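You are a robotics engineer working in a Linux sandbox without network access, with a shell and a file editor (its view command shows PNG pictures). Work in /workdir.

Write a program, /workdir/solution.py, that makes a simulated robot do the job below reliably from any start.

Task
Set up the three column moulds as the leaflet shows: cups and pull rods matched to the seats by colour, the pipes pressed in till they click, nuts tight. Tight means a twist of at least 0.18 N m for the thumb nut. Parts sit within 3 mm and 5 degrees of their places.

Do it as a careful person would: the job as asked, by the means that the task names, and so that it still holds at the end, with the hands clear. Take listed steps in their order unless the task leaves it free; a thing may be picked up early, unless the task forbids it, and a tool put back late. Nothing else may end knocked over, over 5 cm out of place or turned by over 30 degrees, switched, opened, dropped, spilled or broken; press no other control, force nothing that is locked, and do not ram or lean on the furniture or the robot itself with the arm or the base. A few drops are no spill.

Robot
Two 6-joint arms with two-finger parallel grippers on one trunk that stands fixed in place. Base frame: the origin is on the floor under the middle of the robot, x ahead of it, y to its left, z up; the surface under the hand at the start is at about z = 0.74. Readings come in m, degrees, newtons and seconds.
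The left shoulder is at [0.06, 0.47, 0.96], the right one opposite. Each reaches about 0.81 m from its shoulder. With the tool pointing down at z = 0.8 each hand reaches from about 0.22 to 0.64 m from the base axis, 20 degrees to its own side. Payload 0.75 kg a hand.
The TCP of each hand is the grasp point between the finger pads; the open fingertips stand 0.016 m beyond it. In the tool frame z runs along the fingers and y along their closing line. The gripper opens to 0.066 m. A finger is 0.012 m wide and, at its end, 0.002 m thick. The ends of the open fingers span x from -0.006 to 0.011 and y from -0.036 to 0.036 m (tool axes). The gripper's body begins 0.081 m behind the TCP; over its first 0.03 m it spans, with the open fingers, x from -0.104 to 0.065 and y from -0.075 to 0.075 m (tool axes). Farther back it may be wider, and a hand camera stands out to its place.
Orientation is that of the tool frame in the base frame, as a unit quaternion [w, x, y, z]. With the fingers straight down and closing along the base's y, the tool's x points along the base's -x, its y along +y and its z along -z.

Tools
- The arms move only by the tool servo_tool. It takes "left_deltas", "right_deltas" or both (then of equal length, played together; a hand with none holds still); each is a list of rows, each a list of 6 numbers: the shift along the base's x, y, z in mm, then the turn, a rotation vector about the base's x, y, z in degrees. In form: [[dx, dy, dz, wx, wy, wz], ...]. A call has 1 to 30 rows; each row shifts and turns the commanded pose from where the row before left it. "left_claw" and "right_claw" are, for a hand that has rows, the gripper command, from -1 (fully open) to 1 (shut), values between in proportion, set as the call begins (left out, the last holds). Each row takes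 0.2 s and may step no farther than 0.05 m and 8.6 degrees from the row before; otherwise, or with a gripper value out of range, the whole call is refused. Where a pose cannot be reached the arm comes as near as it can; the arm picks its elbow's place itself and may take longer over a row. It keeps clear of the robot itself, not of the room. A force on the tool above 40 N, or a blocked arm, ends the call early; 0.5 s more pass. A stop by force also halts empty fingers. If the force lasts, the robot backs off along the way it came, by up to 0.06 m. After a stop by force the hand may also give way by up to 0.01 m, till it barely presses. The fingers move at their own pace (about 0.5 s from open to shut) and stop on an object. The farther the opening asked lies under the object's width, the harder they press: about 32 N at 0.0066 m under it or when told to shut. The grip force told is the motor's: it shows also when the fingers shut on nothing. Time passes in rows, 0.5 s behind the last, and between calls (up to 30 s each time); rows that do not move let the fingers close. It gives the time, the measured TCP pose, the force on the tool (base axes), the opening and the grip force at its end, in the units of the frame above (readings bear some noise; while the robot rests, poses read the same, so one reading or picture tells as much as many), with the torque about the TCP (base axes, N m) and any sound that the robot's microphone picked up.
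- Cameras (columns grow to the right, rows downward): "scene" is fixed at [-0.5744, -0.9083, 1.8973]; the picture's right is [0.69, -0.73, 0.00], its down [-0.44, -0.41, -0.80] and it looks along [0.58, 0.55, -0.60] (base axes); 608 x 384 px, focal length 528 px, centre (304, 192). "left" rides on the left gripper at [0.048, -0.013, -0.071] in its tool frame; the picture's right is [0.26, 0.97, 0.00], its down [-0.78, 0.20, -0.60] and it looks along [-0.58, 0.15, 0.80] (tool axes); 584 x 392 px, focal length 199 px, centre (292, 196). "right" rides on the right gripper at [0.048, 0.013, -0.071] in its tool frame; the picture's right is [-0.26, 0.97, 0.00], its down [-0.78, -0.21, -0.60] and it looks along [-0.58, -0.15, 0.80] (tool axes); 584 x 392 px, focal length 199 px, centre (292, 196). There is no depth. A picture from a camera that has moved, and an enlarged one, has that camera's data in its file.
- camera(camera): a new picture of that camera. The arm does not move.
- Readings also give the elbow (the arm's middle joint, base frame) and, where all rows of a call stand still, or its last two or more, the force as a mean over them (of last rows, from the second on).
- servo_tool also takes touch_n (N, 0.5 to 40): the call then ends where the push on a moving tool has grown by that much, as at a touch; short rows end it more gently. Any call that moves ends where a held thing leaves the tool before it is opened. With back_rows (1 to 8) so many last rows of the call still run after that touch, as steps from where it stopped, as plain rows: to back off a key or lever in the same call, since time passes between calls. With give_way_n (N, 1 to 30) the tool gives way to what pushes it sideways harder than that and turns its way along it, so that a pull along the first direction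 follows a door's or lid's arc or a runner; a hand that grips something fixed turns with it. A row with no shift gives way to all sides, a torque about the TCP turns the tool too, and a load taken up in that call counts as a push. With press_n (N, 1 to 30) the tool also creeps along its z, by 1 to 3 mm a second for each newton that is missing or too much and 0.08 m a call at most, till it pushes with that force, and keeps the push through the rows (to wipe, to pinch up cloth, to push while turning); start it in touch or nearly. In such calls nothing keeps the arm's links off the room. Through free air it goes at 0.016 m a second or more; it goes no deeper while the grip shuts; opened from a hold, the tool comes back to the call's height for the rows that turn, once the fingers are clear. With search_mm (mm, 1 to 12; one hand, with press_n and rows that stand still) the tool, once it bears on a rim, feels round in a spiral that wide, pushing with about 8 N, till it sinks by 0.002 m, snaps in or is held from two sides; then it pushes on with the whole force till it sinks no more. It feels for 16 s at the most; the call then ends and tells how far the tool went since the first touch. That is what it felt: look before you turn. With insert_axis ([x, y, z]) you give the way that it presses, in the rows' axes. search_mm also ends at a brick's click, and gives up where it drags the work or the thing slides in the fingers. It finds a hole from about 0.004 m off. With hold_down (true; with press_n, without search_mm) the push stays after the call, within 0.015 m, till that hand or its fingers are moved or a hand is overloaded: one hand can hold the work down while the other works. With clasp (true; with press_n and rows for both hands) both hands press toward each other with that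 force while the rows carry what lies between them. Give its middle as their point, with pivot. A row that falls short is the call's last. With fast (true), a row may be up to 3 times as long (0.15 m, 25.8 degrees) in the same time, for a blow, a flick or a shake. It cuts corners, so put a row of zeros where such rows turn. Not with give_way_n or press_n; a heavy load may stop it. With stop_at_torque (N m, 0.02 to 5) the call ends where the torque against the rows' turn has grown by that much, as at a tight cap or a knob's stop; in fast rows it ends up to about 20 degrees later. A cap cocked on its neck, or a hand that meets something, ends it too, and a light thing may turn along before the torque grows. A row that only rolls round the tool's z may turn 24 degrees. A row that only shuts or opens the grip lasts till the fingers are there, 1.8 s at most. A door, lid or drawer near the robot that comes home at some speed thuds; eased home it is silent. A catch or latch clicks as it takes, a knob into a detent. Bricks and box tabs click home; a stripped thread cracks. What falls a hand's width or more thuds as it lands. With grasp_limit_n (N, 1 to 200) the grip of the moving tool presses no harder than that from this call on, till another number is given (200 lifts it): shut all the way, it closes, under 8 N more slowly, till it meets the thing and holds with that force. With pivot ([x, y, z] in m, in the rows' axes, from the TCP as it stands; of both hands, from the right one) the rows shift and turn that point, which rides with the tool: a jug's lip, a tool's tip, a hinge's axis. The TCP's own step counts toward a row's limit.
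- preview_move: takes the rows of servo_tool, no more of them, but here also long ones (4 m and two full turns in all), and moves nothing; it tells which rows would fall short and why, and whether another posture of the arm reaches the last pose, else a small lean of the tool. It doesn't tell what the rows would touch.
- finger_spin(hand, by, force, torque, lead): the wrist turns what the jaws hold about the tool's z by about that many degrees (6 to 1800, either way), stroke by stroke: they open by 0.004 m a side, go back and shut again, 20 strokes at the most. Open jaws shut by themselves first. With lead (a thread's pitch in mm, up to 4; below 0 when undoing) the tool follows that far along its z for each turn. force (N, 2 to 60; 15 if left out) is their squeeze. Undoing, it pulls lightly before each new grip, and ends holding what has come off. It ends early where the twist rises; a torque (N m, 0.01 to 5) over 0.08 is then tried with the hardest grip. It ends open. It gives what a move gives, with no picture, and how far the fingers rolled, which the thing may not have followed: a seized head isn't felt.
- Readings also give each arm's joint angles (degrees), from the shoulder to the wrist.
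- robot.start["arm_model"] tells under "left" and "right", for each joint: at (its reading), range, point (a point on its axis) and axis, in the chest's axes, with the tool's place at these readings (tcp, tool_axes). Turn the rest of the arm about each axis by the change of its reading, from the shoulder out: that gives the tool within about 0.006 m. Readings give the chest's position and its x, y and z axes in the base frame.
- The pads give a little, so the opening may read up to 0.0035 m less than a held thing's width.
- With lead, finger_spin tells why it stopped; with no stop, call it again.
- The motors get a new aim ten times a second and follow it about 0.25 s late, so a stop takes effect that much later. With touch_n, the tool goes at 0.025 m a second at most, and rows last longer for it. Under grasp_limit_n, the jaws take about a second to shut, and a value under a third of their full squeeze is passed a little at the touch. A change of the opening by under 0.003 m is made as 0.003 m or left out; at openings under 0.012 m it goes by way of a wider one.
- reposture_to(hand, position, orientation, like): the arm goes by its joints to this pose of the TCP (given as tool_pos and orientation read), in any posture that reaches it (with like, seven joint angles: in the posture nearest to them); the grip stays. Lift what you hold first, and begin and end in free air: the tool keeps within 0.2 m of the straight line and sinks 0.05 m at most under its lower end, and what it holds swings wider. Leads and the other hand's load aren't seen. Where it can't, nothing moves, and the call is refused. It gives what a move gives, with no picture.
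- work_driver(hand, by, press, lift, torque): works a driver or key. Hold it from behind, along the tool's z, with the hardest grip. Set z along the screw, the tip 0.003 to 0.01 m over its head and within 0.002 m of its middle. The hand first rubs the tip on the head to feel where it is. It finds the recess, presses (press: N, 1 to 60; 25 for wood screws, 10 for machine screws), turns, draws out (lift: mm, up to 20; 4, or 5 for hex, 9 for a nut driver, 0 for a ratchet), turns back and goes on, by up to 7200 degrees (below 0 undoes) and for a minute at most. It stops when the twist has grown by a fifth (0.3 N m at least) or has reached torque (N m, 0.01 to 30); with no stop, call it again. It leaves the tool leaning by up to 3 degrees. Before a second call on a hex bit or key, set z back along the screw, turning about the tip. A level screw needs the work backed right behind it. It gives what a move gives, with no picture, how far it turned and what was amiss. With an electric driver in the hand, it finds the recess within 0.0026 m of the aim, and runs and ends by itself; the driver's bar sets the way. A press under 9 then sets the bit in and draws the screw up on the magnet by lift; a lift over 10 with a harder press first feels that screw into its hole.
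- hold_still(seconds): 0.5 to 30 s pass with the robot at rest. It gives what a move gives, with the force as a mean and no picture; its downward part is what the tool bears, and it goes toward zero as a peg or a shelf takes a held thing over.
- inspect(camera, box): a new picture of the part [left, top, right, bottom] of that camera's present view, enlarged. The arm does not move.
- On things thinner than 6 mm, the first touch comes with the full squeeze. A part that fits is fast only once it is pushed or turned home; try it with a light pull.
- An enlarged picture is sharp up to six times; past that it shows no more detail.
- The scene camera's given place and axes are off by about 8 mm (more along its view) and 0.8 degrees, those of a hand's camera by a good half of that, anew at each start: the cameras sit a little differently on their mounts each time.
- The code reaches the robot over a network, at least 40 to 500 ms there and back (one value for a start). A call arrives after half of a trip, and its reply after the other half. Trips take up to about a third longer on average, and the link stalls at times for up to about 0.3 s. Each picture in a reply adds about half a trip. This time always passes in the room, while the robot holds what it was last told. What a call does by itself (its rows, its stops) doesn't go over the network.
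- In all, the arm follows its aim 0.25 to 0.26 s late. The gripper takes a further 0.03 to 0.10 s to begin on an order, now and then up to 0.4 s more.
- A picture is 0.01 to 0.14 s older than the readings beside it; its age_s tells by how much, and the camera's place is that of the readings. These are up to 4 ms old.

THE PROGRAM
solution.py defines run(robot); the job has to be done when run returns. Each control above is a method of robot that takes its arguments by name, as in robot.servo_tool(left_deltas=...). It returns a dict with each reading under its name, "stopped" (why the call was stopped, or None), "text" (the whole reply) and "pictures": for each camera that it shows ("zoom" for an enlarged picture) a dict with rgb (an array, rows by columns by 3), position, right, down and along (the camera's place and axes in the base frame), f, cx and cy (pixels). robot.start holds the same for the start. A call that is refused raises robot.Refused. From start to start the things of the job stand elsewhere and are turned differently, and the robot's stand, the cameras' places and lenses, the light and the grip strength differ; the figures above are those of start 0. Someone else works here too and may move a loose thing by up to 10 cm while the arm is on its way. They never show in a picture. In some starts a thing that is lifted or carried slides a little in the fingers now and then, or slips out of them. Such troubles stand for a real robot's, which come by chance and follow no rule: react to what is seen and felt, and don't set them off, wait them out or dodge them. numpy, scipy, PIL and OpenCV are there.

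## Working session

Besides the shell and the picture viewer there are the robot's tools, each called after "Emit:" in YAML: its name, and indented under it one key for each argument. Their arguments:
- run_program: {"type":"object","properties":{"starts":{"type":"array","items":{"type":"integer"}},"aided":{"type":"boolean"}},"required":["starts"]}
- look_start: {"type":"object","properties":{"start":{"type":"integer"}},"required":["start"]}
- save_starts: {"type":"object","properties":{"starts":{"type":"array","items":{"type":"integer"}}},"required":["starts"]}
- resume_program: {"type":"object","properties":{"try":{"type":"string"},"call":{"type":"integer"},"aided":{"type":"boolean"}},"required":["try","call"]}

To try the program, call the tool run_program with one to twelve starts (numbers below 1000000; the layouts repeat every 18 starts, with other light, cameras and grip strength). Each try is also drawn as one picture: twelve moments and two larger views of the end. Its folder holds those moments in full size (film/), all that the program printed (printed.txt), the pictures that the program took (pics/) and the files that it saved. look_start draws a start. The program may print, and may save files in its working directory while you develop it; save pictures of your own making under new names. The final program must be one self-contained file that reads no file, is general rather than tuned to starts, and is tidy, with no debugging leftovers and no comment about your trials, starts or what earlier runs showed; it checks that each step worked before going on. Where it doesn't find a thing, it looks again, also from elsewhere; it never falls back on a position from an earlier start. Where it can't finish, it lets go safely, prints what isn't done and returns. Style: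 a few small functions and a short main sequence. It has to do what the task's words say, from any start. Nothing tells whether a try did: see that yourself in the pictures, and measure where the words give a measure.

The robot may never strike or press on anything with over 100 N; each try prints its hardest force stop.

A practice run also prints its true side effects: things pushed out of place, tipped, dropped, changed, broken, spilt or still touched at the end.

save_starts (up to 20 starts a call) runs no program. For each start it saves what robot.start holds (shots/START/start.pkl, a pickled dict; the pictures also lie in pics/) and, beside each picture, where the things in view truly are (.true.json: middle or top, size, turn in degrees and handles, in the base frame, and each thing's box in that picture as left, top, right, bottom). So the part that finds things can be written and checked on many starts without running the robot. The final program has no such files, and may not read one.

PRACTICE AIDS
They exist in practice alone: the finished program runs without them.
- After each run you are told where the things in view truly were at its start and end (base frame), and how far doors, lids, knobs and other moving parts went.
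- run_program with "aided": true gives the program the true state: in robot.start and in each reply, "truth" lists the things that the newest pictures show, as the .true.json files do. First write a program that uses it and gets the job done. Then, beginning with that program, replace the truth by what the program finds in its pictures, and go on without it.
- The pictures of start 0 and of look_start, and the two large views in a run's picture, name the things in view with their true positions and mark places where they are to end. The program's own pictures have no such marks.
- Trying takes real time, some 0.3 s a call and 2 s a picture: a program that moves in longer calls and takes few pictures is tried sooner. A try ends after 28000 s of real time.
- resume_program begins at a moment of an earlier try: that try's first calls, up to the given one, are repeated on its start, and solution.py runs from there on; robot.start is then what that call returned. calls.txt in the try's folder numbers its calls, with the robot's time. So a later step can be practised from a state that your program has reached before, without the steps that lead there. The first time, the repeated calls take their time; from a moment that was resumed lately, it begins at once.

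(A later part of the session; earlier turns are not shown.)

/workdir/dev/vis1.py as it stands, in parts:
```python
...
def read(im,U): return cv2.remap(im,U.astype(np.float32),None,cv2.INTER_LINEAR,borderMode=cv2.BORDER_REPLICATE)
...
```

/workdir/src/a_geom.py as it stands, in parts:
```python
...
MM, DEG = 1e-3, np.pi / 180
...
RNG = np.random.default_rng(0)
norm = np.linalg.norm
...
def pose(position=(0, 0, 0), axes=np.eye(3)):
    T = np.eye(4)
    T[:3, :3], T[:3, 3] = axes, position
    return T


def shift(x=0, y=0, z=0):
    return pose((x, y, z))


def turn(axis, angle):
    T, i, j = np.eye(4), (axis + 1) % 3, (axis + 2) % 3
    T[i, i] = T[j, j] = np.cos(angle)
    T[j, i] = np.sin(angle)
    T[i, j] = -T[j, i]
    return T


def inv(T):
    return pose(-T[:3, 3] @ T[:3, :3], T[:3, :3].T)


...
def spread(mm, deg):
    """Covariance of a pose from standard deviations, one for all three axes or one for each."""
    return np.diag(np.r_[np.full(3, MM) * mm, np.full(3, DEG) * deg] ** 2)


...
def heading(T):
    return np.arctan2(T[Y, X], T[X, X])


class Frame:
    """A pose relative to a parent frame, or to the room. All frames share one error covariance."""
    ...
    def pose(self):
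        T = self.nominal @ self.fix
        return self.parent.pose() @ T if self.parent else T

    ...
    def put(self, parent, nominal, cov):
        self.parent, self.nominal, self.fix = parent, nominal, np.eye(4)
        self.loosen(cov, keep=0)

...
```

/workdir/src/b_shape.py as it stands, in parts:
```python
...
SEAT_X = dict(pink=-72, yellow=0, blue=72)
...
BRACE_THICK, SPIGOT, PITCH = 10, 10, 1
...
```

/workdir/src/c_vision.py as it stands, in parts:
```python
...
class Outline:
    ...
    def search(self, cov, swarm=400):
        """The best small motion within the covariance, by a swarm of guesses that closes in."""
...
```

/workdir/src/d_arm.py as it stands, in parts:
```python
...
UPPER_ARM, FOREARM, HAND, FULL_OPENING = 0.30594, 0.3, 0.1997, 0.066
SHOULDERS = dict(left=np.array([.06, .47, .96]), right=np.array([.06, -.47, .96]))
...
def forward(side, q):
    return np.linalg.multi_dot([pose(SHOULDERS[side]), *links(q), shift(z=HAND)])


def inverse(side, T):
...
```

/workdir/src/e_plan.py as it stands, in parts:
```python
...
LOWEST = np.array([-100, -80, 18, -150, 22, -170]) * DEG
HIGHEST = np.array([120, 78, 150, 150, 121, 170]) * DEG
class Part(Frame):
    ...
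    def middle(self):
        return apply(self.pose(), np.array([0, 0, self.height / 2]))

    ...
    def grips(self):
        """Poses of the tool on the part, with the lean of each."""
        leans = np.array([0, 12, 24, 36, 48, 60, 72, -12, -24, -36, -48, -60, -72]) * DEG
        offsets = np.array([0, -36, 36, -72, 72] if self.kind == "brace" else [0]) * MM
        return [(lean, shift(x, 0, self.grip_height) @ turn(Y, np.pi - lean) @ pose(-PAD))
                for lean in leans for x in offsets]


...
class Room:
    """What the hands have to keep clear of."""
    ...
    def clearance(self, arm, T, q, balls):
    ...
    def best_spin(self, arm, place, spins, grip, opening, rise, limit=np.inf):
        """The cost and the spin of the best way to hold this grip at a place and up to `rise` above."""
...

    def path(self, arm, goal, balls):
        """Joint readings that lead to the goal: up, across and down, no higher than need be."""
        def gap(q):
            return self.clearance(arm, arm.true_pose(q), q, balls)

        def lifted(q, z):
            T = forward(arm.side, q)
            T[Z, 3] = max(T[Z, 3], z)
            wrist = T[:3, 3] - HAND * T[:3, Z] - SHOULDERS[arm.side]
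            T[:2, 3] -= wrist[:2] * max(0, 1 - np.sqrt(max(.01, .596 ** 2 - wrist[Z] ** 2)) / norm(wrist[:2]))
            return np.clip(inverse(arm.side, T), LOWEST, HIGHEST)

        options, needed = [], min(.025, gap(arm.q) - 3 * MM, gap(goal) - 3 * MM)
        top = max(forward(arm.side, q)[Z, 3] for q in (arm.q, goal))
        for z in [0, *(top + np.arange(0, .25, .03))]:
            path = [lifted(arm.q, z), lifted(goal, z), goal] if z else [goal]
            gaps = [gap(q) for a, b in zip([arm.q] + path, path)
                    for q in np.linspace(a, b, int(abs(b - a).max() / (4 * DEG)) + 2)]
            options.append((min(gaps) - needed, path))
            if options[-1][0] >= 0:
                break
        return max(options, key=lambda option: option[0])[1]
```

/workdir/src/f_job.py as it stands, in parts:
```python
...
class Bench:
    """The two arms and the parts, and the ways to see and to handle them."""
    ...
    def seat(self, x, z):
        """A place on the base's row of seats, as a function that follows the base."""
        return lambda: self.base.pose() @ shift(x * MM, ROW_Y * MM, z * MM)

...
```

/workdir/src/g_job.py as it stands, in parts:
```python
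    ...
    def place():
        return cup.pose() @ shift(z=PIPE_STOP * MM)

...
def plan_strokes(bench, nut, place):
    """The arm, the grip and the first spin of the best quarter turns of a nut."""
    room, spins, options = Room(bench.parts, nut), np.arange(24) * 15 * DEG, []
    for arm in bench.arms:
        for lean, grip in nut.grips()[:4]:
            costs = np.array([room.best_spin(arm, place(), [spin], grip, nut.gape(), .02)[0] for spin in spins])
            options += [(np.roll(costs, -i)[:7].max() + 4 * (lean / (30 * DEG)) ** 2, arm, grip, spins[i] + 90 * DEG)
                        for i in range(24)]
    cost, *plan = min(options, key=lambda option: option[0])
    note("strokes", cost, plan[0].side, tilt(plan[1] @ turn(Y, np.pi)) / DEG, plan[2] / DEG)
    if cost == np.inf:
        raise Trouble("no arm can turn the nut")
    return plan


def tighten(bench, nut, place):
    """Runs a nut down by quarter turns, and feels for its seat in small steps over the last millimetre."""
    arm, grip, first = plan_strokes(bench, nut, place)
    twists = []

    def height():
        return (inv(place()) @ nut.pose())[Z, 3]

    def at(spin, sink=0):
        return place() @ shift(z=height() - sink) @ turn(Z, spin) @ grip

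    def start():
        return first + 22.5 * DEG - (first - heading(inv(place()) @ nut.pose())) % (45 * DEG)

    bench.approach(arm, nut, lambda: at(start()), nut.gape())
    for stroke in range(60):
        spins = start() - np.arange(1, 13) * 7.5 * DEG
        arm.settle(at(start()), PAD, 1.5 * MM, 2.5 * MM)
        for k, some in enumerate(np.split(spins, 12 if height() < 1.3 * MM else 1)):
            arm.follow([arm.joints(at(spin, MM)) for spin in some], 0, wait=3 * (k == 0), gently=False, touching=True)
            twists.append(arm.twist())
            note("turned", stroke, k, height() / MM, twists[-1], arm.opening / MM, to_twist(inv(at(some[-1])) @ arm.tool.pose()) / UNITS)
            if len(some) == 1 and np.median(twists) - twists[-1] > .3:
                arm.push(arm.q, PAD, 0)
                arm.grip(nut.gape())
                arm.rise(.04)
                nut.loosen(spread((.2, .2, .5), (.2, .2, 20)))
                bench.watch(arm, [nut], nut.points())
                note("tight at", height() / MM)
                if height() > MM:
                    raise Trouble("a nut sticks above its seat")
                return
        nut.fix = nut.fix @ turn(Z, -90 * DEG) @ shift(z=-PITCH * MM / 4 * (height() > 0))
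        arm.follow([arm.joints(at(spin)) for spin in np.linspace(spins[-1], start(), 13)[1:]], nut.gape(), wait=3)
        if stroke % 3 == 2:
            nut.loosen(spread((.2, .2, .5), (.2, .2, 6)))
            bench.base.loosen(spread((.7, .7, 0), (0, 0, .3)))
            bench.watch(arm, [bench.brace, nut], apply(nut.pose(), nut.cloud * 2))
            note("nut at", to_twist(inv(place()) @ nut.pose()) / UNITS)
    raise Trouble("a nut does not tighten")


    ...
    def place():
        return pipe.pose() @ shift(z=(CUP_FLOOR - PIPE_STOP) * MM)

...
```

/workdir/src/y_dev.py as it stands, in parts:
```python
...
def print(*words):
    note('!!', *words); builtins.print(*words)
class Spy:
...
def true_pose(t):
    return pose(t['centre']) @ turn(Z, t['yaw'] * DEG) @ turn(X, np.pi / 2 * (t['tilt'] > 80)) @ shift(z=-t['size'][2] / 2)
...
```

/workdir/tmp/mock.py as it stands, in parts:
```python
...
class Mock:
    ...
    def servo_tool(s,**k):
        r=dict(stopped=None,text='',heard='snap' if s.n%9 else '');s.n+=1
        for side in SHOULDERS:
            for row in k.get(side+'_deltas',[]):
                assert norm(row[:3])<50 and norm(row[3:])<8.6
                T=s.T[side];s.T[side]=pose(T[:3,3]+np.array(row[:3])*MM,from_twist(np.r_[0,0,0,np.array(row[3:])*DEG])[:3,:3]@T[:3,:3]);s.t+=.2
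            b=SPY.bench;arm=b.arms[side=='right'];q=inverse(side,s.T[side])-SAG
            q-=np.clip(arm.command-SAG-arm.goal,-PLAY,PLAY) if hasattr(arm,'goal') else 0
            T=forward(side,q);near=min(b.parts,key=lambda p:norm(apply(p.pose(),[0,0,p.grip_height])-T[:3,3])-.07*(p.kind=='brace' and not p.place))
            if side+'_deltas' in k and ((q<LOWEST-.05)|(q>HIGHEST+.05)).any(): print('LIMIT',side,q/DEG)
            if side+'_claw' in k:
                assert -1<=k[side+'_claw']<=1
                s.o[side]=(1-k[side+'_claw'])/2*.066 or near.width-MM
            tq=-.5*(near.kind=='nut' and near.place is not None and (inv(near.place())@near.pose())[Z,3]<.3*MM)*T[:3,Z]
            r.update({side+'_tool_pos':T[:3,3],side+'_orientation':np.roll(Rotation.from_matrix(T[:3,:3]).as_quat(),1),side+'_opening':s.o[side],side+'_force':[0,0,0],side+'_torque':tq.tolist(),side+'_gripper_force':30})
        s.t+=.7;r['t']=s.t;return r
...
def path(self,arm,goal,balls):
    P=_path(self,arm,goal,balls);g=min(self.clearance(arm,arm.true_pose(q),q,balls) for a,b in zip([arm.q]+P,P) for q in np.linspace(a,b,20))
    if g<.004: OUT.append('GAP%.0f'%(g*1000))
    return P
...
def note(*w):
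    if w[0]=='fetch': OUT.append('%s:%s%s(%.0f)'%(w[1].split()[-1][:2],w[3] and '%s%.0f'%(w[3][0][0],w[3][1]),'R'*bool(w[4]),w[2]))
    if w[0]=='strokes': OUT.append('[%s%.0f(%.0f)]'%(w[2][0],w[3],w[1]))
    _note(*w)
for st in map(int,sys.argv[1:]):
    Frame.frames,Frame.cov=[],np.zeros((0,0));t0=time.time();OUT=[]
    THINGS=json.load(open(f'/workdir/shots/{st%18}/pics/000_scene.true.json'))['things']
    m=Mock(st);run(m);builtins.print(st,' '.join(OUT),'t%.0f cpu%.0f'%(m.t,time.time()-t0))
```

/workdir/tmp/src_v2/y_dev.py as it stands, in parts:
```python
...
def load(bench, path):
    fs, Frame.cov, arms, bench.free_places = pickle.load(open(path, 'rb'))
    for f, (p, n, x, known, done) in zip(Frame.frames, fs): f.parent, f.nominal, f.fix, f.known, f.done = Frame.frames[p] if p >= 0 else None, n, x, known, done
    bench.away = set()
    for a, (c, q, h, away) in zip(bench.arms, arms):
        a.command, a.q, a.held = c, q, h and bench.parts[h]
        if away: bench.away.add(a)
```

```bash
cd /workdir; python3 - <<'E'
def sub(path, a, b):
    s=open(path).read(); assert s.count(a)==1,(path,a,s.count(a)); open(path,'w').write(s.replace(a,b))
g='src/g_job.py'
sub(g,'''"""The arm, the grip and the first spin of the best quarter turns of a nut."""''','''"""The arm, the grip, the last spin and the length of the best strokes for turning a nut."""''')
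sub(g,'''            options += [(np.roll(costs, -i)[:7].max() + 4 * (lean / (30 * DEG)) ** 2, arm, grip, spins[i] + 90 * DEG)
                        for i in range(24)]''','''            options += [(np.roll(costs, -i)[:n + 1].max() + 4 * (lean / (30 * DEG)) ** 2 - n / 2, arm, grip, spins[i], spins[n])
                        for i in range(24) for n in (3, 6)]''')
sub(g,'plan[2] / DEG)','plan[3] / DEG)')
sub(g,'arm, grip, first = plan_strokes','arm, grip, last, length = plan_strokes')
sub(g,'"""Runs a nut down by quarter turns,','"""Runs a nut down stroke by stroke,')
sub(g,'''        return first + 22.5 * DEG - (first - heading(inv(place()) @ nut.pose())) % (45 * DEG)''','''        most = last + length + 6 * DEG
        return most - (most - 22.5 * DEG - heading(inv(place()) @ nut.pose())) % (45 * DEG)''')
sub(g,'''    for stroke in range(60):
        spins = start() - np.arange(1, 13) * 7.5 * DEG
''','''    for stroke in range(round(60 * 90 * DEG / length)):
        swing, steps = start() - last, round(length / (7.5 * DEG))
        spins = np.linspace(start(), last, steps + 1)[1:]
''')
sub(g,'np.split(spins, 12 if height()','np.split(spins, steps if height()')
sub(g,'turn(Z, -90 * DEG) @ shift(z=-PITCH * MM / 4 * (height() > 0))','turn(Z, -swing) @ shift(z=-PITCH * MM * swing / (2 * np.pi) * (height() > 0))')
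sub(g,'np.linspace(spins[-1], start(), 13)[1:]','np.linspace(last, start(), steps + 1)[1:]')
m='tmp/mock.py'
sub(m,"print('LIMIT',side,q/DEG)","OUT[-1]=OUT[-1].rstrip('!')+'!'")
sub(m,"OUT.append('GAP%.0f'%(g*1000))","OUT.append('GAP%.0f(%.0f,%.0f)'%tuple(1000*x for x in (g,self.clearance(arm,arm.true_pose(arm.q),arm.q,balls),self.clearance(arm,arm.true_pose(goal),goal,balls))))")
sub(m,"OUT=[]\n","OUT=['']\n")
sub(m,"'[%s%.0f(%.0f)]'%(w[2][0],w[3],w[1])","'[%s%.0f/%.0f(%.0f)]'%(w[2][0],w[3],w[4],w[1])")
E
./build y_dev.py;  (python3 tmp/mock.py 0 1 2 3 4 5 6 7 8 > tmp/d1.txt 2>&1 &); python3 tmp/mock.py 9 10 11 12 13 14 15 16 17 > tmp/d2.txt 2>&1; sleep 25; cat tmp/d1.txt tmp/d2.txt | grep -v "are set up" | sed -E 's/cu:[^ ]* //g;s/ cpu.*//' | cut -c1-290 | head -24
```

```text
0  pi:l48(6) pi:l36(3) GAP3(3,25) pi:l24(3) GAP4(4,25) br:r0(3) nu:r0R(6) nu:l0(1) [l0/90(-2)] nu:r0(1) [r0/90(-2)] ro:r48(4) ro:r36(2) ro:r24(1) co:r36(3) co:l36(5) co:l24(1) t1393
1  pi:l24R(5) pi:r0(0) pi:l12R(5) pi:r12(0) pi:l36(3) br:r12(2) nu:r24(6) [l24/90(3)] nu:r0(1) [r0/90(-2)] ro:r36(2) ro:r24(1) ro:r24(1) co:r24(2) GAP1(26,28) GAP2(30,25) co:l12R(7) co:r12(2) co:l36(4) t1445
2  pi:l24R(5) pi:r0(0) pi:l12R(5) pi:r12(0) pi:l36(3) br:r12(1) nu:r24(5) [l24/90(3)] nu:r0(1) [r0/90(-2)] ro:r36(2) ro:r24(1) ro:r24(1) co:r24(2) co:l24R(6) co:r12(1) co:l36(4) t1437
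3  pi:l24R(5) pi:r0(0) pi:l12R(5) pi:r12(0) pi:l36(4) br:r12(2) nu:r36(7) [l24/45(3)] nu:r0(1) [r0/90(-2)] ro:r36(2) ro:r24(1) ro:r24(1) co:r36(3) GAP-5(26,26) GAP-2(26,25) co:l24R(7) co:r24(1) co:l48(4) t1562
4  pi:l12R(5) pi:r12(0) pi:l36(4) pi:l24(3) br:r24(2) nu:l24(4) [l24/45(3)] nu:r0(1) [r0/90(-2)] ro:r48(4) GAP3(12,25) ro:r36(2) ro:r24(1) co:l0R(6) co:r12(1) co:l48(5) co:l36(3) t1519
5  pi:l36(3) pi:l24(1) pi:l12(0) br:r60(13) nu:l12(2) [l0/90(-2)] nu:r12(2) [r12/90(-0)] ro:r12R(6) ro:l24(1) ro:r60(6) ro:r36(3) co:l48(4) co:l24(3) co:l24(2) t1357
6  pi:l12R(5) pi:r12(0) pi:l12R(6) pi:r24(1) pi:l36(5) br:r24(11) GAP-1(40,0) GAP-1(0,25) nu:r36(9) [l24/45(4)] nu:r0(1) [r0/90(-2)] ro:r48(4) ro:r36(2) ro:r24(1) co:r48(5) co:l24R(8) co:r24(2) co:l48(5) t1573
7  pi:l24R(5) pi:r0(0) pi:l48(6) pi:l36(5) GAP1(1,25) br:r0(1) nu:l24(4) [l24/45(3)] nu:r0(1) [r0/90(-2)] ro:r36(2) ro:r24(1) ro:r24(1) co:r36(3) GAP-9(25,25) co:r48(6) co:l36(5) t1481
8  pi:l36(5) pi:l24(2) pi:l12(1) br:r24(3) nu:l0(1) [l0/90(-2)] nu:r12(2) [r0/90(-2)] ro:r48(4) ro:r36(2) ro:r24(1) co:l60(6) co:l36(4) co:l24(1) t1341
9  pi:l24R(5) pi:r0(0) pi:l12R(5) pi:r12(0) pi:l36(3) br:r12(2) nu:r36(8) [l24/45(3)] nu:r0(1) [r0/90(-2)] ro:r36(3) ro:r36(2) GAP1(31,25) ro:r24(1) co:r36(3) GAP4(26,25) co:l12R(7) co:r24(2) co:l48(4) t1558
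10  pi:l24R(5) pi:r0(0) pi:l48(7) pi:l36(8) GAP1(1,25) br:r0(2) GAP1(40,13) nu:r24(4) [l24/90(3)] nu:r0(1) [r0/90(-2)] ro:r36(2) ro:r24(1) ro:r12(0) co:r36(3) GAP-5(26,28) GAP-5(31,25) co:l0R(6) co:r12(1) co:l36(4) t1408
11  pi:l24R(5) pi:r0(0) pi:l12R(5) pi:r12(0) pi:l36(4) br:r0(1) nu:r36(8) [l24/45(4)] nu:r0(1) [r0/90(-2)] ro:r36(2) ro:r24(1) ro:r24(1) co:r24(1) GAP-4(26,28) GAP-8(31,25) co:r36(5) co:l48(4) t1500
12  pi:l24R(5) GAP1(4,33) pi:r0(0) pi:l48(6) pi:l48(9) br:r12(2) nu:r36(7) [l24/90(2)] nu:r0(1) [r0/90(-2)] ro:r36(2) ro:r24(1) ro:r24(1) co:r24(2) GAP3(26,28) GAP4(31,25) co:l12R(6) co:r12(1) co:l36(3) t1421
13  pi:l48(6) pi:l24(2) pi:l12(0) br:r12(2) nu:l24(4) [l0/90(-2)] nu:r0(1) [r0/90(-2)] ro:r36(3) ro:r24(1) ro:r24(1) co:r36(3) co:l36(4) co:l24(1) t1330
14  pi:l24R(5) pi:r0(0) pi:l12R(5) pi:r12(0) pi:l36(4) br:r12(2) nu:r36(8) [l24/45(4)] nu:r0(1) [r0/90(-2)] ro:r36(3) ro:r36(2) ro:r24(1) co:r36(3) GAP-3(35,25) co:l0R(7) co:r24(2) co:l48(5) t1546
15  pi:l24R(5) pi:r0(0) pi:l48(6) pi:l36(3) br:r12(1) nu:r36(7) [l24/90(2)] nu:r0(1) [r0/90(-2)] ro:r36(2) ro:r24(1) ro:r24(1) co:r36(3) co:l0R(6) co:r12(1) co:l36(3) t1391
16  pi:l24(3) pi:l12(1) pi:l0(0) br:r60(12) nu:l12(2) [l0/90(-2)] nu:r12(2) [r12/90(-0)] ro:r12R(6) GAP2(30,33) ro:l24(1) ro:r48(4) ro:r36(3) co:l48(4) co:l24(2) co:l12(1) t1355
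17  pi:l24R(5) pi:r0(0) pi:l12R(5) pi:r12(0) pi:l36(4) br:r0(2) nu:l36(7) [l24/45(4)] nu:r0(1) [r0/90(-2)] ro:r36(3) ro:r24(1) ro:r24(1) co:r36(3) GAP-4(26,27) GAP-4(25,25) co:r48(6) co:l48(5) t1500
```

```bash
cd /workdir; cat > tmp/br.py <<'E'
import sys
sys.argv=[sys.argv[0],'x']+sys.argv[1:]
src=open('/workdir/tmp/mock.py').read().split("for st in map(int")[0];exec(src)
for st in map(int,sys.argv[2:]):
    Frame.frames,Frame.cov=[],np.zeros((0,0));OUT=['']
    THINGS=json.load(open(f'/workdir/shots/{st%18}/pics/000_scene.true.json'))['things']
    SPY=Spy(Mock(st));b=Bench(SPY);b.search()
    for c,p,x in zip(b.cups.values(),b.pipes,SEAT_X.values()): c.put(None,b.seat(x,24.5)(),spread(0,0));p.put(None,b.seat(x,28.2)(),spread(0,0))
    room=Room(b.parts,b.brace);br=b.brace;arm=b.arms[1]
    builtins.print(st,'base',b.base.middle()*1000,'brace',br.middle()*1000,heading(br.pose())/DEG,'rods',[tuple((r.middle()[:2]*1000).round().astype(int).tolist()) for r in b.rods.values()])
    G=br.grips()
    for i in range(6):
        builtins.print('  lean',round(G[i*5][0]/DEG),' | '.join('%4.1f %4.1f'%(room.best_spin(arm,br.pose(),br.spins(),g,.066,.04)[0],room.best_spin(arm,b.seat(0,105)(),br.spins(),g,.064,.063)[0]) for _,g in [G[i*5+k] for k in (3,1,0,2,4)]))
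E
python3 tmp/br.py 5 6 | head -20
```

```text
5 base [522.  52. 803.] brace [ 485. -198.  749.] -178.0 rods [(598, -273), (378, -279), (488, -276)]
  lean 0  2.4  inf |  9.7  inf |  inf  inf |  4.3  inf |  6.8  inf
  lean 12  inf  inf |  0.7  inf |  inf  inf |  inf  inf |  0.6  inf
  lean 24  inf  inf |  inf  inf |  5.9  inf |  inf  inf |  inf  inf
  lean 36 12.6  0.6 |  inf  1.7 |  5.8  inf | 11.6  inf |  inf  inf
  lean 48  8.6  1.4 |  inf 12.3 | 13.1  inf |  6.7  inf |  inf  inf
  lean 60  5.4  2.0 | 14.0  inf | 14.5  inf |  5.2  inf | 12.1  inf
6 base [ 554. -103.  803.] brace [ 525. -352.  749.] -173.0 rods [(643, -416), (425, -443), (581, -428)]
  lean 0  2.5  inf |  0.3  inf |  0.3  inf |  8.8  inf |  8.7  inf
  lean 12  inf  1.2 |  1.1  inf |  0.7  inf |  7.9  inf | 10.8  inf
  lean 24  inf  0.5 |  inf  0.6 |  inf  2.5 |  inf  inf | 11.0  inf
  lean 36  inf  0.8 |  inf  0.5 |  inf  inf |  inf  inf |  inf  inf
  lean 48  inf  1.4 |  inf 12.4 |  inf  inf |  inf  inf |  inf  inf
  lean 60  inf  1.6 |  inf  inf |  inf  inf |  inf  inf |  inf  inf
```

```bash
cd /workdir; python3 - <<'E'
def sub(path, a, b):
    s=open(path).read(); assert s.count(a)==1,(path,a,s.count(a)); open(path,'w').write(s.replace(a,b))
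e='src/e_plan.py'
sub(e,'np.array([0, -36, 36, -72, 72] if self.kind == "brace" else [0]) * MM','np.array([0, -18, 18, -36, 36, -54, 54, -72, 72] if self.kind == "brace" else [0]) * MM')
s=open(e).read(); i=s.index('    def path(self, arm, goal, balls):')
s=s[:i]+'''    def path(self, arm, goal, balls):
        """Joint readings that lead to the goal: straight, or up, across and down, or by a point drawn at random."""
        def gap(q):
            return self.clearance(arm, arm.true_pose(q), q, balls)

        def moved(q, way):
            T = pose(way) @ forward(arm.side, q)
            wrist = T[:3, 3] - HAND * T[:3, Z] - SHOULDERS[arm.side]
            T[:2, 3] -= wrist[:2] * max(0, 1 - np.sqrt(max(.01, .596 ** 2 - wrist[Z] ** 2)) / norm(wrist[:2]))
            return np.clip(inverse(arm.side, T), LOWEST, HIGHEST)

        def ways():
            heights = np.array([forward(arm.side, q)[Z, 3] for q in (arm.q, goal)])
            yield [goal]
            for rises in heights.max() + np.arange(0, .25, .03)[:, None] - heights:
                yield [moved(q, (0, 0, z)) for q, z in zip((arm.q, goal), rises)] + [goal]
            for _ in range(60):
                first, last = (moved(q, RNG.uniform((-.02, -.02, 0), (.01, .02, .12))) for q in (arm.q, goal))
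                yield [first, moved(first + RNG.uniform() * (last - first), RNG.uniform((-.2, -.05, -.03), (0, .05, .15))), last, goal]

        best, enough = (-np.inf, None), min(.025, gap(arm.q) - 3 * MM, gap(goal) - 3 * MM)
        for count, path in enumerate(ways()):
            least = np.inf
            for a, b in zip([arm.q] + path, path):
                for q in np.linspace(a, b, int(abs(b - a).max() / (3 * DEG)) + 2)[1:]:
                    least = min(least, gap(q)) if least > best[0] else least
            best = max(best, (least, path), key=lambda option: option[0])
            if best[0] >= min(enough, .025 if count < 9 else .015):
                break
        return best[1]


'''
open(e,'w').write(s)
E
./build y_dev.py;  (python3 tmp/mock.py 1 3 5 6 7 > tmp/d1.txt 2>&1 &); python3 tmp/mock.py 10 11 14 16 17 > tmp/d2.txt 2>&1; sleep 15; cat tmp/d1.txt tmp/d2.txt | grep -v "are set up" | sed -E 's/(cu|nu):[^ ]* //g;s/\[[^]]*\]//g' | cut -c1-290 | head -14
```

```text
1  pi:l24R(5) pi:r0(0) pi:l12R(5) pi:r12(0) pi:l36(3) br:r0(1)   ro:r36(2) ro:r24(1) ro:r24(1) co:r24(2) co:l12R(7) co:r12(2) co:l36(4) t1436 cpu27
3  pi:l24R(5) pi:r0(0) pi:l12R(5) pi:r12(0) pi:l36(4) br:r0(2)   ro:r36(2) ro:r24(1) ro:r24(1) co:r36(3) co:l24R(7) co:r24(1) co:l48(4) t1552 cpu22
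5  pi:l36(3) pi:l24(1) pi:l12(0) br:r60(13)   ro:r12R(6) ro:l24(1) ro:r60(6) ro:r36(3) co:l48(4) co:l24(3) co:l24(2) t1353 cpu13
6  pi:l12R(5) pi:r12(0) pi:l12R(6) pi:r24(1) pi:l36(5) br:r24(11) GAP-1(40,0) GAP-1(0,25)   ro:r48(4) ro:r36(2) ro:r24(1) co:r48(5) co:l24R(8) co:r24(2) co:l48(5) t1562 cpu23
7  pi:l24R(5) pi:r0(0) pi:l48(6) pi:l36(5) GAP1(1,25) br:r0(1)   ro:r36(2) ro:r24(1) ro:r24(1) co:r36(3) co:r48(6) co:l36(5) t1476 cpu24
10  pi:l24R(5) pi:r0(0) pi:l48(7) pi:l36(8) GAP1(1,25) br:r0(1)   ro:r36(2) ro:r24(1) ro:r12(0) co:r36(3) co:l0R(6) co:r12(1) co:l36(4) t1399 cpu31
11  pi:l24R(5) pi:r0(0) pi:l12R(5) pi:r12(0) pi:l36(4) br:r0(1)   ro:r36(2) ro:r24(1) ro:r24(1) co:r24(1) co:r36(5) co:l48(4) t1489 cpu22
14  pi:l24R(5) pi:r0(0) pi:l12R(5) pi:r12(0) pi:l36(4) br:r12(1)   ro:r36(3) ro:r36(2) ro:r24(1) co:r36(3) co:l0R(7) co:r24(2) co:l48(5) t1538 cpu28
16  pi:l24(3) pi:l12(1) pi:l0(0) br:r60(12)   ro:r12R(6) ro:l24(1) ro:r48(4) ro:r36(3) co:l48(4) co:l24(2) co:l12(1) t1365 cpu17
17  pi:l24R(5) pi:r0(0) pi:l12R(5) pi:r12(0) pi:l36(4) br:r0(1)   ro:r36(3) ro:r24(1) ro:r24(1) co:r36(3) co:r48(6) co:l48(5) t1509 cpu22
```

Emit:
run_program:
  starts: [0,1,5,8,13,3]
  aided: true

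```text
start 0: the simulator could not run this start; take another

start 1: the simulator could not run this start; take another

start 5: the simulator could not run this start; take another

start 8: the program ran to its end; ended at 517 s after 186 calls; force stops 2, the hardest at 40 N; side effects: none; picture: runs/021_start8/film.png
truly, at the start (base frame, m): column mould base middle [0.495, -0.014, 0.803], turned -92.0 degrees; pink base cup middle [0.369, 0.024, 0.756], turned 90.0 degrees; pink pull rod middle [0.569, -0.326, 0.833], turned 90.0 degrees; pouring collar middle [0.365, 0.23, 0.761], turned 89.0 degrees; yellow base cup middle [0.369, -0.056, 0.756], turned 90.0 degrees; yellow pull rod middle [0.349, -0.326, 0.833], turned 90.0 degrees; pouring collar middle [0.457, 0.229, 0.761], turned 89.0 degrees; blue base cup middle [0.369, 0.104, 0.756], turned 90.0 degrees; blue pull rod middle [0.436, -0.311, 0.833], turned -78.0 degrees; pouring collar middle [0.549, 0.228, 0.761], turned 89.0 degrees; wooden brace middle [0.459, -0.248, 0.749], turned 180.0 degrees; mould pipe middle [0.366, 0.312, 0.804], turned 89.0 degrees; mould pipe middle [0.458, 0.311, 0.804], turned 89.0 degrees; mould pipe middle [0.55, 0.31, 0.804], turned 89.0 degrees; thumb nut middle [0.296, -0.022, 0.749], turned -116.0 degrees; thumb nut middle [0.393, -0.128, 0.753], turned 90.0 degrees
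truly, at the end (base frame, m): column mould base middle [0.495, -0.014, 0.803], turned -92.0 degrees; pink base cup middle [0.502, 0.057, 0.776], turned 177.0 degrees; pink pull rod middle [0.569, -0.326, 0.833], turned 90.0 degrees; pouring collar middle [0.365, 0.23, 0.761], turned 89.0 degrees; yellow base cup middle [0.499, -0.015, 0.776], turned 118.0 degrees; yellow pull rod middle [0.349, -0.326, 0.833], turned 90.0 degrees; pouring collar middle [0.457, 0.229, 0.761], turned 89.0 degrees; blue base cup middle [0.496, -0.086, 0.776], turned -17.0 degrees; blue pull rod middle [0.436, -0.311, 0.833], turned -78.0 degrees; pouring collar middle [0.549, 0.228, 0.761], turned 89.0 degrees; wooden brace middle [0.459, -0.248, 0.749], turned 180.0 degrees; mould pipe middle [0.366, 0.312, 0.804], turned 89.0 degrees; mould pipe middle [0.458, 0.311, 0.804], turned 89.0 degrees; mould pipe middle [0.55, 0.31, 0.804], turned 89.0 degrees; thumb nut middle [0.296, -0.022, 0.749], turned -116.0 degrees; thumb nut middle [0.393, -0.128, 0.753], turned 90.0 degrees
Trying again: the pipe is not where it was
Trying again: the right arm was stopped: stopped in row 4 (right hand): the force on the tool passed its limit at 40 N (the readings are from after the stop); the commanded pose is now the measured one
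Trying again: the pipe is not where it was
Trying again: the pipe is not where it was
Trying again: the right arm was stopped: stopped in row 1 (right hand): the force on the tool passed its limit at 40 N (the readings are from after the stop); the commanded pose is now the measured one
Trying again: the pipe is not in the fingers
Trying again: the pipe is not where it was
Not finished: giving up - not in place: brace, collar, collar, collar, pipe, pipe, pipe, pink rod, yellow rod, blue rod, nut, nut

start 13: the program ran to its end; ended at 847 s after 287 calls; force stops 0; side effects: none; picture: runs/021_start13/film.png
truly, at the start (base frame, m): column mould base middle [0.457, -0.046, 0.803], turned -88.0 degrees; pink base cup middle [0.319, -0.026, 0.756], turned 90.0 degrees; pink pull rod middle [0.539, -0.388, 0.833], turned 86.0 degrees; pouring collar middle [0.335, 0.181, 0.761], turned 92.0 degrees; yellow base cup middle [0.329, -0.091, 0.756], turned -88.0 degrees; yellow pull rod middle [0.32, -0.373, 0.833], turned 86.0 degrees; pouring collar middle [0.435, 0.197, 0.761], turned 166.0 degrees; blue base cup middle [0.319, 0.054, 0.756], turned 90.0 degrees; blue pull rod middle [0.429, -0.381, 0.833], turned 86.0 degrees; pouring collar middle [0.519, 0.189, 0.761], turned 92.0 degrees; wooden brace middle [0.435, -0.303, 0.749], turned 176.0 degrees; mould pipe middle [0.332, 0.263, 0.804], turned 92.0 degrees; mould pipe middle [0.424, 0.267, 0.804], turned 92.0 degrees; mould pipe middle [0.516, 0.27, 0.804], turned 92.0 degrees; thumb nut middle [0.29, -0.151, 0.753], turned 176.0 degrees; thumb nut middle [0.343, -0.178, 0.753], turned 90.0 degrees
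truly, at the end (base frame, m): column mould base middle [0.457, -0.046, 0.803], turned -88.0 degrees; pink base cup middle [0.458, 0.025, 0.776], turned -88.0 degrees; pink pull rod middle [0.53, -0.386, 0.833], turned 88.0 degrees; pouring collar middle [0.335, 0.181, 0.761], turned 92.0 degrees; yellow base cup middle [0.46, -0.047, 0.776], turned -43.0 degrees; yellow pull rod middle [0.311, -0.377, 0.833], turned 86.0 degrees; pouring collar middle [0.435, 0.197, 0.761], turned 166.0 degrees; blue base cup middle [0.462, -0.118, 0.776], turned -16.0 degrees; blue pull rod middle [0.419, -0.382, 0.833], turned 87.0 degrees; pouring collar middle [0.519, 0.189, 0.761], turned 92.0 degrees; wooden brace middle [0.423, -0.304, 0.749], turned 178.0 degrees; mould pipe middle [0.46, -0.047, 0.828], turned -100.0 degrees; mould pipe middle [0.462, -0.118, 0.828], turned -56.0 degrees; mould pipe middle [0.515, 0.27, 0.804], turned 92.0 degrees; thumb nut middle [0.29, -0.151, 0.753], turned 176.0 degrees; thumb nut middle [0.343, -0.178, 0.753], turned 90.0 degrees
Trying again: the pipe is not in the fingers
Trying again: the pipe is not where it was
Trying again: the pipe is not in the fingers
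Trying again: the pipe is not in the fingers
Trying again: the pipe is not in the fingers
Trying again: the pipe is not in the fingers
Not finished: giving up - not in place: brace, collar, collar, collar, pipe, pink rod, yellow rod, blue rod, nut, nut

start 3: the program ran to its end; ended at 887 s after 306 calls; force stops 0; side effects: none; picture: runs/021_start3/film.png
truly, at the start (base frame, m): column mould base middle [0.523, -0.119, 0.803], turned -84.0 degrees; pink base cup middle [0.35, -0.079, 0.756], turned 104.0 degrees; pink pull rod middle [0.549, -0.429, 0.833], turned 90.0 degrees; pouring collar middle [0.377, 0.127, 0.761], turned 86.0 degrees; yellow base cup middle [0.369, -0.156, 0.756], turned 90.0 degrees; yellow pull rod middle [0.329, -0.428, 0.833], turned 90.0 degrees; pouring collar middle [0.46, 0.101, 0.761], turned 64.0 degrees; blue base cup middle [0.369, 0.004, 0.756], turned 90.0 degrees; blue pull rod middle [0.439, -0.429, 0.833], turned 90.0 degrees; pouring collar middle [0.56, 0.113, 0.761], turned 86.0 degrees; wooden brace middle [0.44, -0.351, 0.749], turned 180.0 degrees; mould pipe middle [0.383, 0.209, 0.804], turned 86.0 degrees; mould pipe middle [0.449, 0.221, 0.804], turned 86.0 degrees; mould pipe middle [0.566, 0.195, 0.804], turned 86.0 degrees; thumb nut middle [0.308, -0.244, 0.751], turned -68.0 degrees; thumb nut middle [0.393, -0.228, 0.753], turned 90.0 degrees
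truly, at the end (base frame, m): column mould base middle [0.523, -0.119, 0.803], turned -84.0 degrees; pink base cup middle [0.519, -0.047, 0.776], turned 51.0 degrees; pink pull rod middle [0.549, -0.429, 0.833], turned 90.0 degrees; pouring collar middle [0.377, 0.128, 0.761], turned 86.0 degrees; yellow base cup middle [0.527, -0.119, 0.776], turned 158.0 degrees; yellow pull rod middle [0.329, -0.428, 0.833], turned 90.0 degrees; pouring collar middle [0.46, 0.102, 0.761], turned 63.0 degrees; blue base cup middle [0.535, -0.19, 0.776], turned -9.0 degrees; blue pull rod middle [0.439, -0.429, 0.833], turned 90.0 degrees; pouring collar middle [0.56, 0.114, 0.761], turned 86.0 degrees; wooden brace middle [0.44, -0.351, 0.749], turned 180.0 degrees; mould pipe middle [0.527, -0.119, 0.828], turned 48.0 degrees; mould pipe middle [0.441, 0.221, 0.807], turned 81.0 degrees; mould pipe middle [0.535, -0.19, 0.828], turned 32.0 degrees; thumb nut middle [0.308, -0.244, 0.751], turned -69.0 degrees; thumb nut middle [0.393, -0.228, 0.753], turned 90.0 degrees
Trying again: the pipe cannot be made out in the fingers
Trying again: the pipe does not stand at its place
Trying again: the pipe is not where it was
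Trying again: the pipe is not where it was
Trying again: the pipe is not where it was
Trying again: the pipe is not where it was
Not finished: giving up - not in place: brace, collar, collar, collar, pipe, pink rod, yellow rod, blue rod, nut, nut
```

```bash
cd /workdir; ls runs | tail -7; ls runs/021_start0 2>/dev/null | head -5; for s in 8 13; do echo "--- $s"; W=150 ./lg 021_start$s | grep -E "^(==|found|!!|fetch)" | head -42; done
```

```text
020_start30
021_start0
021_start1
021_start13
021_start3
021_start5
021_start8
calls.pkl
log.txt
pics
printed.txt
solution.py
--- 8
== search () call 0 t 0 cpu 1
found base 0.74 [497.7 -15.9 803.5] 0.0
found brace 0.93 [454.6 -248. 749.4] 0.29
found pink cup 0.94 [371.8 25.1 756.4] 0.5
found yellow cup 0.86 [369.3 -54.8 756.5] 0.3
found blue cup 0.86 [373.9 104.3 756.6] 0.58
found collar 0.49 [466.5 228.7 760.2] 0.43
found pipe 0.52 [683.2 -378.4 766. ] 89.97
found pipe 0.49 [540.5 -499.3 766.4] 89.88
found pipe 0.51 [309.1 -256. 766. ] 90.02
found pink rod 0.79 [561.4 -330.5 832.5] 0.52
found yellow rod 0.53 [340.9 -323.9 832.8] 0.49
found blue rod 0.62 [428.1 -311.6 832.7] 0.41
found nut 0.8 [390.2 -127.4 753. ] 0.49
found collar 0.62 [542.8 228.3 760.8] 0.51
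found collar 0.57 [358.9 230.5 760.6] 0.82
found nut 0.58 [288.6 -20.1 753. ] 4.71
== put_cup ('pink',) call 9 t 45 cpu 39
fetch pink cup 1.05 ('left', np.float64(11.999999999999986)) 
== put_cup ('yellow',) call 37 t 100 cpu 42
fetch yellow cup 0.87 ('left', np.float64(24.00000000000002)) 
!! Trying again: the pipe is not where it was
found pipe 0.67 [712.7 -444.9 767. ] 89.88
fetch yellow cup 0.87 ('left', np.float64(24.00000000000002)) 
== put_cup ('blue',) call 79 t 189 cpu 218
fetch blue cup 1.53 ('right', np.float64(24.00000000000002)) 
== put_pipe ('pink',) call 112 t 268 cpu 221
fetch pipe 3.98 ('right', np.float64(35.99999999999997)) 
!! Trying again: the right arm was stopped: stopped in row 4 (right hand): the force on the tool passed its limit at 40 N (the readings are from after
fetch pipe 3.99 ('right', np.float64(35.99999999999997)) 
!! Trying again: the pipe is not where it was
found pipe 0.67 [301.7 -354.1 766.8] 89.29
fetch pipe 8.46 ('right', np.float64(71.99999999999999)) relay
!! Trying again: the pipe is not where it was
found pipe 0.68 [715.1 -444.9 767.3] 89.87
fetch pipe 8.45 ('right', np.float64(71.99999999999999)) relay
!! Trying again: the right arm was stopped: stopped in row 1 (right hand): the force on the tool passed its limit at 40 N (the readings are from after
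fetch pipe 10.45 ('right', np.float64(71.99999999999999)) relay
!! Trying again: the pipe is not in the fingers
found pipe 0.48 [572.3 -296.6 765.2] 89.96
fetch pipe 12.87 ('right', np.float64(35.99999999999997)) 
!! Trying again: the pipe is not where it was
--- 13
== search () call 0 t 0 cpu 1
found base 0.7 [445.4 -31.7 803.5] 0.01
found brace 0.82 [435.6 -291. 748.2] 0.09
found pink cup 0.75 [306.5 -21.1 757. ] 0.43
found yellow cup 0.72 [319.7 -85.2 756.5] 0.11
found pipe 0.52 [292.1 -299.5 765.5] 89.99
found blue rod 0.68 [433.7 -368.9 833. ] 0.35
found nut 0.8 [337.6 -171.6 752.5] 0.99
found pink rod 0.64 [532.2 -389.4 832.8] 0.53
found yellow rod 0.52 [312.3 -372.1 833.7] 0.19
found blue cup 0.83 [322.2 52.1 756.9] 0.22
found collar 0.69 [525.7 182.9 761.4] 0.65
found collar 0.67 [341.1 178.8 760.3] 0.64
found collar 0.63 [440.7 192.9 761.3] 0.65
found pipe 0.81 [429.9 261.4 804.7] 0.31
found pipe 0.8 [338.7 260. 803.5] 0.51
found nut 0.96 [286.1 -152.8 753.1] 1.33
== put_cup ('pink',) call 15 t 74 cpu 53
fetch pink cup 0.89 ('right', np.float64(11.999999999999986)) 
== put_cup ('yellow',) call 53 t 225 cpu 183
fetch yellow cup 0.16 ('right', np.float64(0.0)) 
== put_cup ('blue',) call 80 t 289 cpu 186
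fetch blue cup 0.31 ('right', np.float64(11.999999999999986)) 
== put_pipe ('blue',) call 110 t 361 cpu 188
fetch pipe 5.97 ('left', np.float64(48.0)) 
== put_pipe ('yellow',) call 145 t 447 cpu 193
fetch pipe 1.79 ('left', np.float64(24.000000000000004)) 
== put_pipe ('pink',) call 195 t 570 cpu 200
fetch pipe 9.43 ('right', np.float64(48.000000000000036)) 
!! Trying again: the pipe is not in the fingers
found pipe 0.48 [589.8 -497.6 767.1] 89.96
fetch pipe 9.04 ('right', np.float64(71.99999999999999)) relay
!! Trying again: the pipe is not where it was
found pipe 0.7 [664.5 -495.8 765.5] 89.83
fetch pipe 7.92 ('right', np.float64(71.99999999999999)) relay
!! Trying again: the pipe is not in the fingers
found pipe 0.69 [661.9 -500.2 766.1] 89.71
fetch pipe 7.95 ('right', np.float64(71.99999999999999)) relay
!! Trying again: the pipe is not in the fingers
found pipe 0.66 [659.8 -502.9 769.3] 89.95
fetch pipe 7.91 ('right', np.float64(71.99999999999999)) relay
!! Trying again: the pipe is not in the fingers
```

```bash
cd /workdir; for s in 0 1 5; do echo "--- $s"; ls runs/021_start$s/pics | wc -l; tail -c 300 runs/021_start$s/printed.txt; W=130 ./lg 021_start$s | grep -E "^(==|!!|fetch)" | tail -7;  W=150 ./lg 021_start$s | tail -3; ls -la --time-style=full-iso runs/021_start$s/log.txt | cut -c24-70; done; ls -la --time-style=full-iso runs/021_start{3,8,13}/log.txt | cut -c24-100; free -m; df -h /workdir | tail -1
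```

```text
--- 0
58
Trying again: the yellow cup is not where it was
== search () call 0 t 0 cpu 1
== put_cup ('pink',) call 9 t 42 cpu 36
fetch pink cup 0.98 ('right', np.float64(24.00000000000002)) 
== put_cup ('yellow',) call 42 t 101 cpu 39
fetch yellow cup 0.32 ('right', np.float64(11.999999999999986)) 
!! Trying again: the yellow cup is not where it was
fetch yellow cup 0.24 ('right', np.float64(11.999999999999986)) 
 #74 t158 R3, c: -1.0} [483.8 -48.4 791.4] F [1.31, 1.02, 2.2] o 65.7 
 #75 t161 R13} [485.5 -47.3 832.3] F [-0.4, -0.2, -3.8] o 65.7 
 look #76 right fin:0.99/100(0.1) bas:0.65/671(0.3) cup:0.73/403(3.0)
t 11460 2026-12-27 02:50:54.679591121 +0000 run
--- 1
50
Trying again: the blue cup is not where it was
== put_cup ('pink',) call 5 t 36 cpu 40
fetch pink cup 0.56 ('right', np.float64(11.999999999999986)) 
== put_cup ('yellow',) call 35 t 90 cpu 44
fetch yellow cup 0.27 ('right', np.float64(11.999999999999986)) 
== put_cup ('blue',) call 65 t 140 cpu 46
fetch blue cup 0.29 ('right', np.float64(11.999999999999986)) 
!! Trying again: the blue cup is not where it was
 #70 t150 R3, c: -1.0} [372.1 -1.7 817.5] F [5.02, 7.75, -1.18] o 66.1 
 #71 t153 R14} [371.8 -1.9 863. ] F [0.4, 0.0, -3.8] o 66.1 
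 #72 t156 R9, c: -1.0} [290.3 -45.9 1020.9] F [-0.3, -1.5, -4.2] o 66.1 
t 10674 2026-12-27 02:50:54.680064232 +0000 run
--- 5
50
Trying again: the pipe is not where it was
== search () call 0 t 0 cpu 1
== put_cup ('pink',) call 11 t 57 cpu 46
fetch pink cup 0.28 ('left', np.float64(11.999999999999986)) 
== put_cup ('yellow',) call 36 t 104 cpu 49
fetch yellow cup 1.6 ('left', np.float64(11.999999999999986)) 
!! Trying again: the pipe is not where it was
fetch yellow cup 1.6 ('left', np.float64(11.999999999999986)) 
found pipe 0.52 [335.8 -51.1 765.7] 89.9
fetch yellow cup 1.6 ('left', np.float64(11.999999999999986)) 
 #55 t158 R8, c: -1.0} [313.7 -218.5 1048.2] F [3.3, 3.6, 1.6] o 65.9 
t 9059 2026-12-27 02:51:04.156063806 +0000 runs
t 40786 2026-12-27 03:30:55.857826725 +0000 runs/021_start13/log.txt
t 43984 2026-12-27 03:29:55.769464723 +0000 runs/021_start3/log.txt
t 30307 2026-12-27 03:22:56.545210490 +0000 runs/021_start8/log.txt
               total        used        free      shared  buff/cache   available
Mem:            3984         249        3824          13          70        3735
Swap:              0           0           0
/dev/vda        252G  2.3G   79G   3% /
```

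```bash
cd /workdir; W=170 ./lg 021_start3 | grep -vE "^ *#" | awk '/put_pipe \(.pink/{f=1} f' | head -50; ./vw 021_start8 $(ls runs/021_start8/v*.jpg | sed -E 's/.*v0*([0-9]+).jpg/\1/' | sed -n '2,7p')
```

```text
== put_pipe ('pink',) call 224 t 645 cpu 234
fetch pipe 3.63 ('left', np.float64(35.99999999999997)) 
 look #226 right fin:0.67/67(0.0) bas:0.66/239(0.1) rod:0.45/51(0.2) rod:0.62/55(0.1) bra:0.92/163(0.1) nut:0.83/28(0.2) nut:0.86/41(0.2) pip:0.66/47(0.1)
 look #228 left fin:0.99/67(0.0) bas:0.73/48(0.5) pip:0.83/76(1.7) col:0.69/109(0.4) col:0.76/105(0.3)
 look #230 left fin:0.97/67(0.0) bas:0.85/40(0.2) pip:0.69/81(0.6) col:0.69/113(0.1) col:0.73/110(0.1)
 look #237 left bas:0.82/40(0.1) pip:0.42/94(6.9) col:0.71/105(0.7) col:0.69/84(0.2)
in hand pipe [1.5 -7.8 1.5 -3.5 -0.5 -0.2] 33.1
 ~ pipe tilt 2.9 true [446. 221. 835.] 86.0 0 err [5.3 4.1 1.1]
 look #239 left bas:0.23/45(0.6) cup:0.38/125(1.4) pip:0.43/274(1.0)
 look #240 right fin:0.37/61(0.0) bas:0.73/598(0.3) cup:0.75/171(0.2) pip:0.17/134(0.4)
 look #241 left bas:0.14/39(0.1) cup:0.41/123(0.4) pip:0.43/266(0.5)
 look #242 right fin:0.36/62(0.0) bas:0.72/577(0.1) cup:0.76/160(0.2) pip:0.19/137(1.0)
 look #243 left bas:0.15/39(0.1) cup:0.42/120(0.4) pip:0.44/266(0.6)
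 look #244 right fin:0.37/62(0.1) bas:0.71/576(0.2) cup:0.74/158(0.2) pip:0.21/138(0.8)
!! Trying again: the pipe cannot be made out in the fingers
 look #247 left pip:0.28/321(42.6)
 look #248 right fin:0.47/31(0.0) bas:0.82/90(0.1)
 look #249 left pip:0.48/443(14.3)
 look #250 right fin:0.47/31(0.0) bas:0.82/90(0.1)
lowered pipe -3.0 [-0.1 -0.7 2.7]
 ~ pipe tilt 0.1 true [444. 228. 811.] 86.0 9 err [0.3 8.4 5.5]
 look #255 left fin:0.91/123(0.1) pip:0.08/484(5.0)
 look #256 right fin:0.23/20(0.0) bas:0.87/39(0.0)
released pipe 0.08 [-0.1 -0.7 2.7 0. -0.1 0.4]
 ~ pipe tilt 0.1 true [441. 221. 807.] 81.0 16 err [-2.7 1.4 1.5]
!! Trying again: the pipe does not stand at its place
 look #258 left fin:0.92/96(0.0) bas:0.81/180(0.6) cup:0.78/41(0.2) cup:0.58/21(0.6) col:0.63/56(0.4) col:0.68/86(0.4) col:0.69/85(0.2)
 look #260 left fin:0.94/96(0.0) bas:0.82/112(0.3) col:0.66/93(0.2) col:0.69/54(0.5) col:0.71/113(0.0)
 look #262 left fin:0.83/101(0.0) bas:1.00/44(0.8) col:0.68/81(0.2) col:0.74/114(0.1) col:0.62/77(0.1)
found pipe 0.48 [364.1 189.8 764.7] 90.15
fetch pipe 5.79 ('left', np.float64(35.99999999999997)) 
 look #264 left fin:0.91/67(0.0) bas:0.69/138(1.7) pip:0.28/78(5.7) col:0.80/73(0.6) col:0.77/108(0.2) col:0.02/93(0.0)
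!! Trying again: the pipe is not where it was
 look #268 left fin:0.98/96(0.0) bas:0.84/317(0.4) cup:0.82/67(0.1) cup:0.45/41(0.3) col:0.57/128(0.7) col:0.75/124(0.1) pip:0.70/15(0.0)
found collar 0.76 [574.9 123.9 760.5] 0.25
 look #270 left fin:0.99/98(0.0) bas:0.70/319(0.4) bra:0.96/24(0.1) cup:0.70/41(0.2) cup:0.55/31(0.2) cup:0.50/27(0.4) col:0.69/84(0.1) col:0.70/88(0.1) col:0.64/81(0.1) 
 look #272 left fin:0.95/101(0.0) bas:0.81/106(0.4) col:0.68/106(0.3) col:0.67/52(0.4) col:0.71/113(0.0)
 look #274 left fin:0.94/96(0.0) bas:0.81/172(0.3) cup:0.81/37(0.2) cup:0.52/20(0.1) col:0.73/43(0.1) col:0.71/85(0.1) col:0.69/84(0.1)
 look #276 left fin:0.99/96(0.0) bas:0.65/142(0.6) cup:0.78/31(0.1) col:0.71/95(0.3) col:0.81/110(0.2) col:0.68/108(0.1) nut:0.88/32(0.7)
found pipe 0.59 [391.9 -9.4 766.1] 90.28
fetch pipe 6.62 ('right', np.float64(35.99999999999997)) 
 look #278 left fin:0.98/67(0.1) bas:0.68/245(0.8) col:0.72/48(0.5) col:0.65/80(0.1) pip:0.05/50(1.5) col:0.70/74(0.1) cup:0.70/36(0.1) pip:0.60/37(0.1)
 look #280 right fin:0.94/65(0.0) bas:0.77/174(0.7) pip:0.19/80(3.1) col:0.83/63(0.7) col:0.61/90(0.2) cup:0.87/78(0.1)
!! Trying again: the pipe is not where it was
 look #284 right fin:0.96/100(0.0) bas:0.76/382(1.3) bra:0.99/161(0.3) cup:0.71/61(0.2) cup:0.61/37(0.1) cup:0.40/35(0.1) col:0.77/112(0.3) col:0.61/30(0.1) pip:0.72/76(0
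 look #286 right fin:0.66/67(0.0) bas:0.63/242(0.9) rod:0.44/51(0.4) rod:0.69/52(0.2) bra:0.95/164(0.3) nut:0.82/29(0.1) nut:0.86/41(0.2) pip:0.63/46(0.1)
 look #288 left fin:0.99/96(0.0) bas:0.68/141(0.6) cup:0.77/33(0.1) col:0.70/94(0.2) col:0.82/110(0.1) col:0.70/108(0.1) nut:0.86/35(0.6)
found pipe 0.67 [392.2 -9.1 766.4] 90.35
fetch pipe 6.62 ('right', np.float64(35.99999999999997)) 
 look #290 left fin:0.99/67(0.1) bas:0.71/244(0.5) col:0.66/56(0.4) col:0.68/80(0.1) pip:0.07/52(1.4) col:0.69/74(0.1) cup:0.74/36(0.1) pip:0.59/38(0.1)
```

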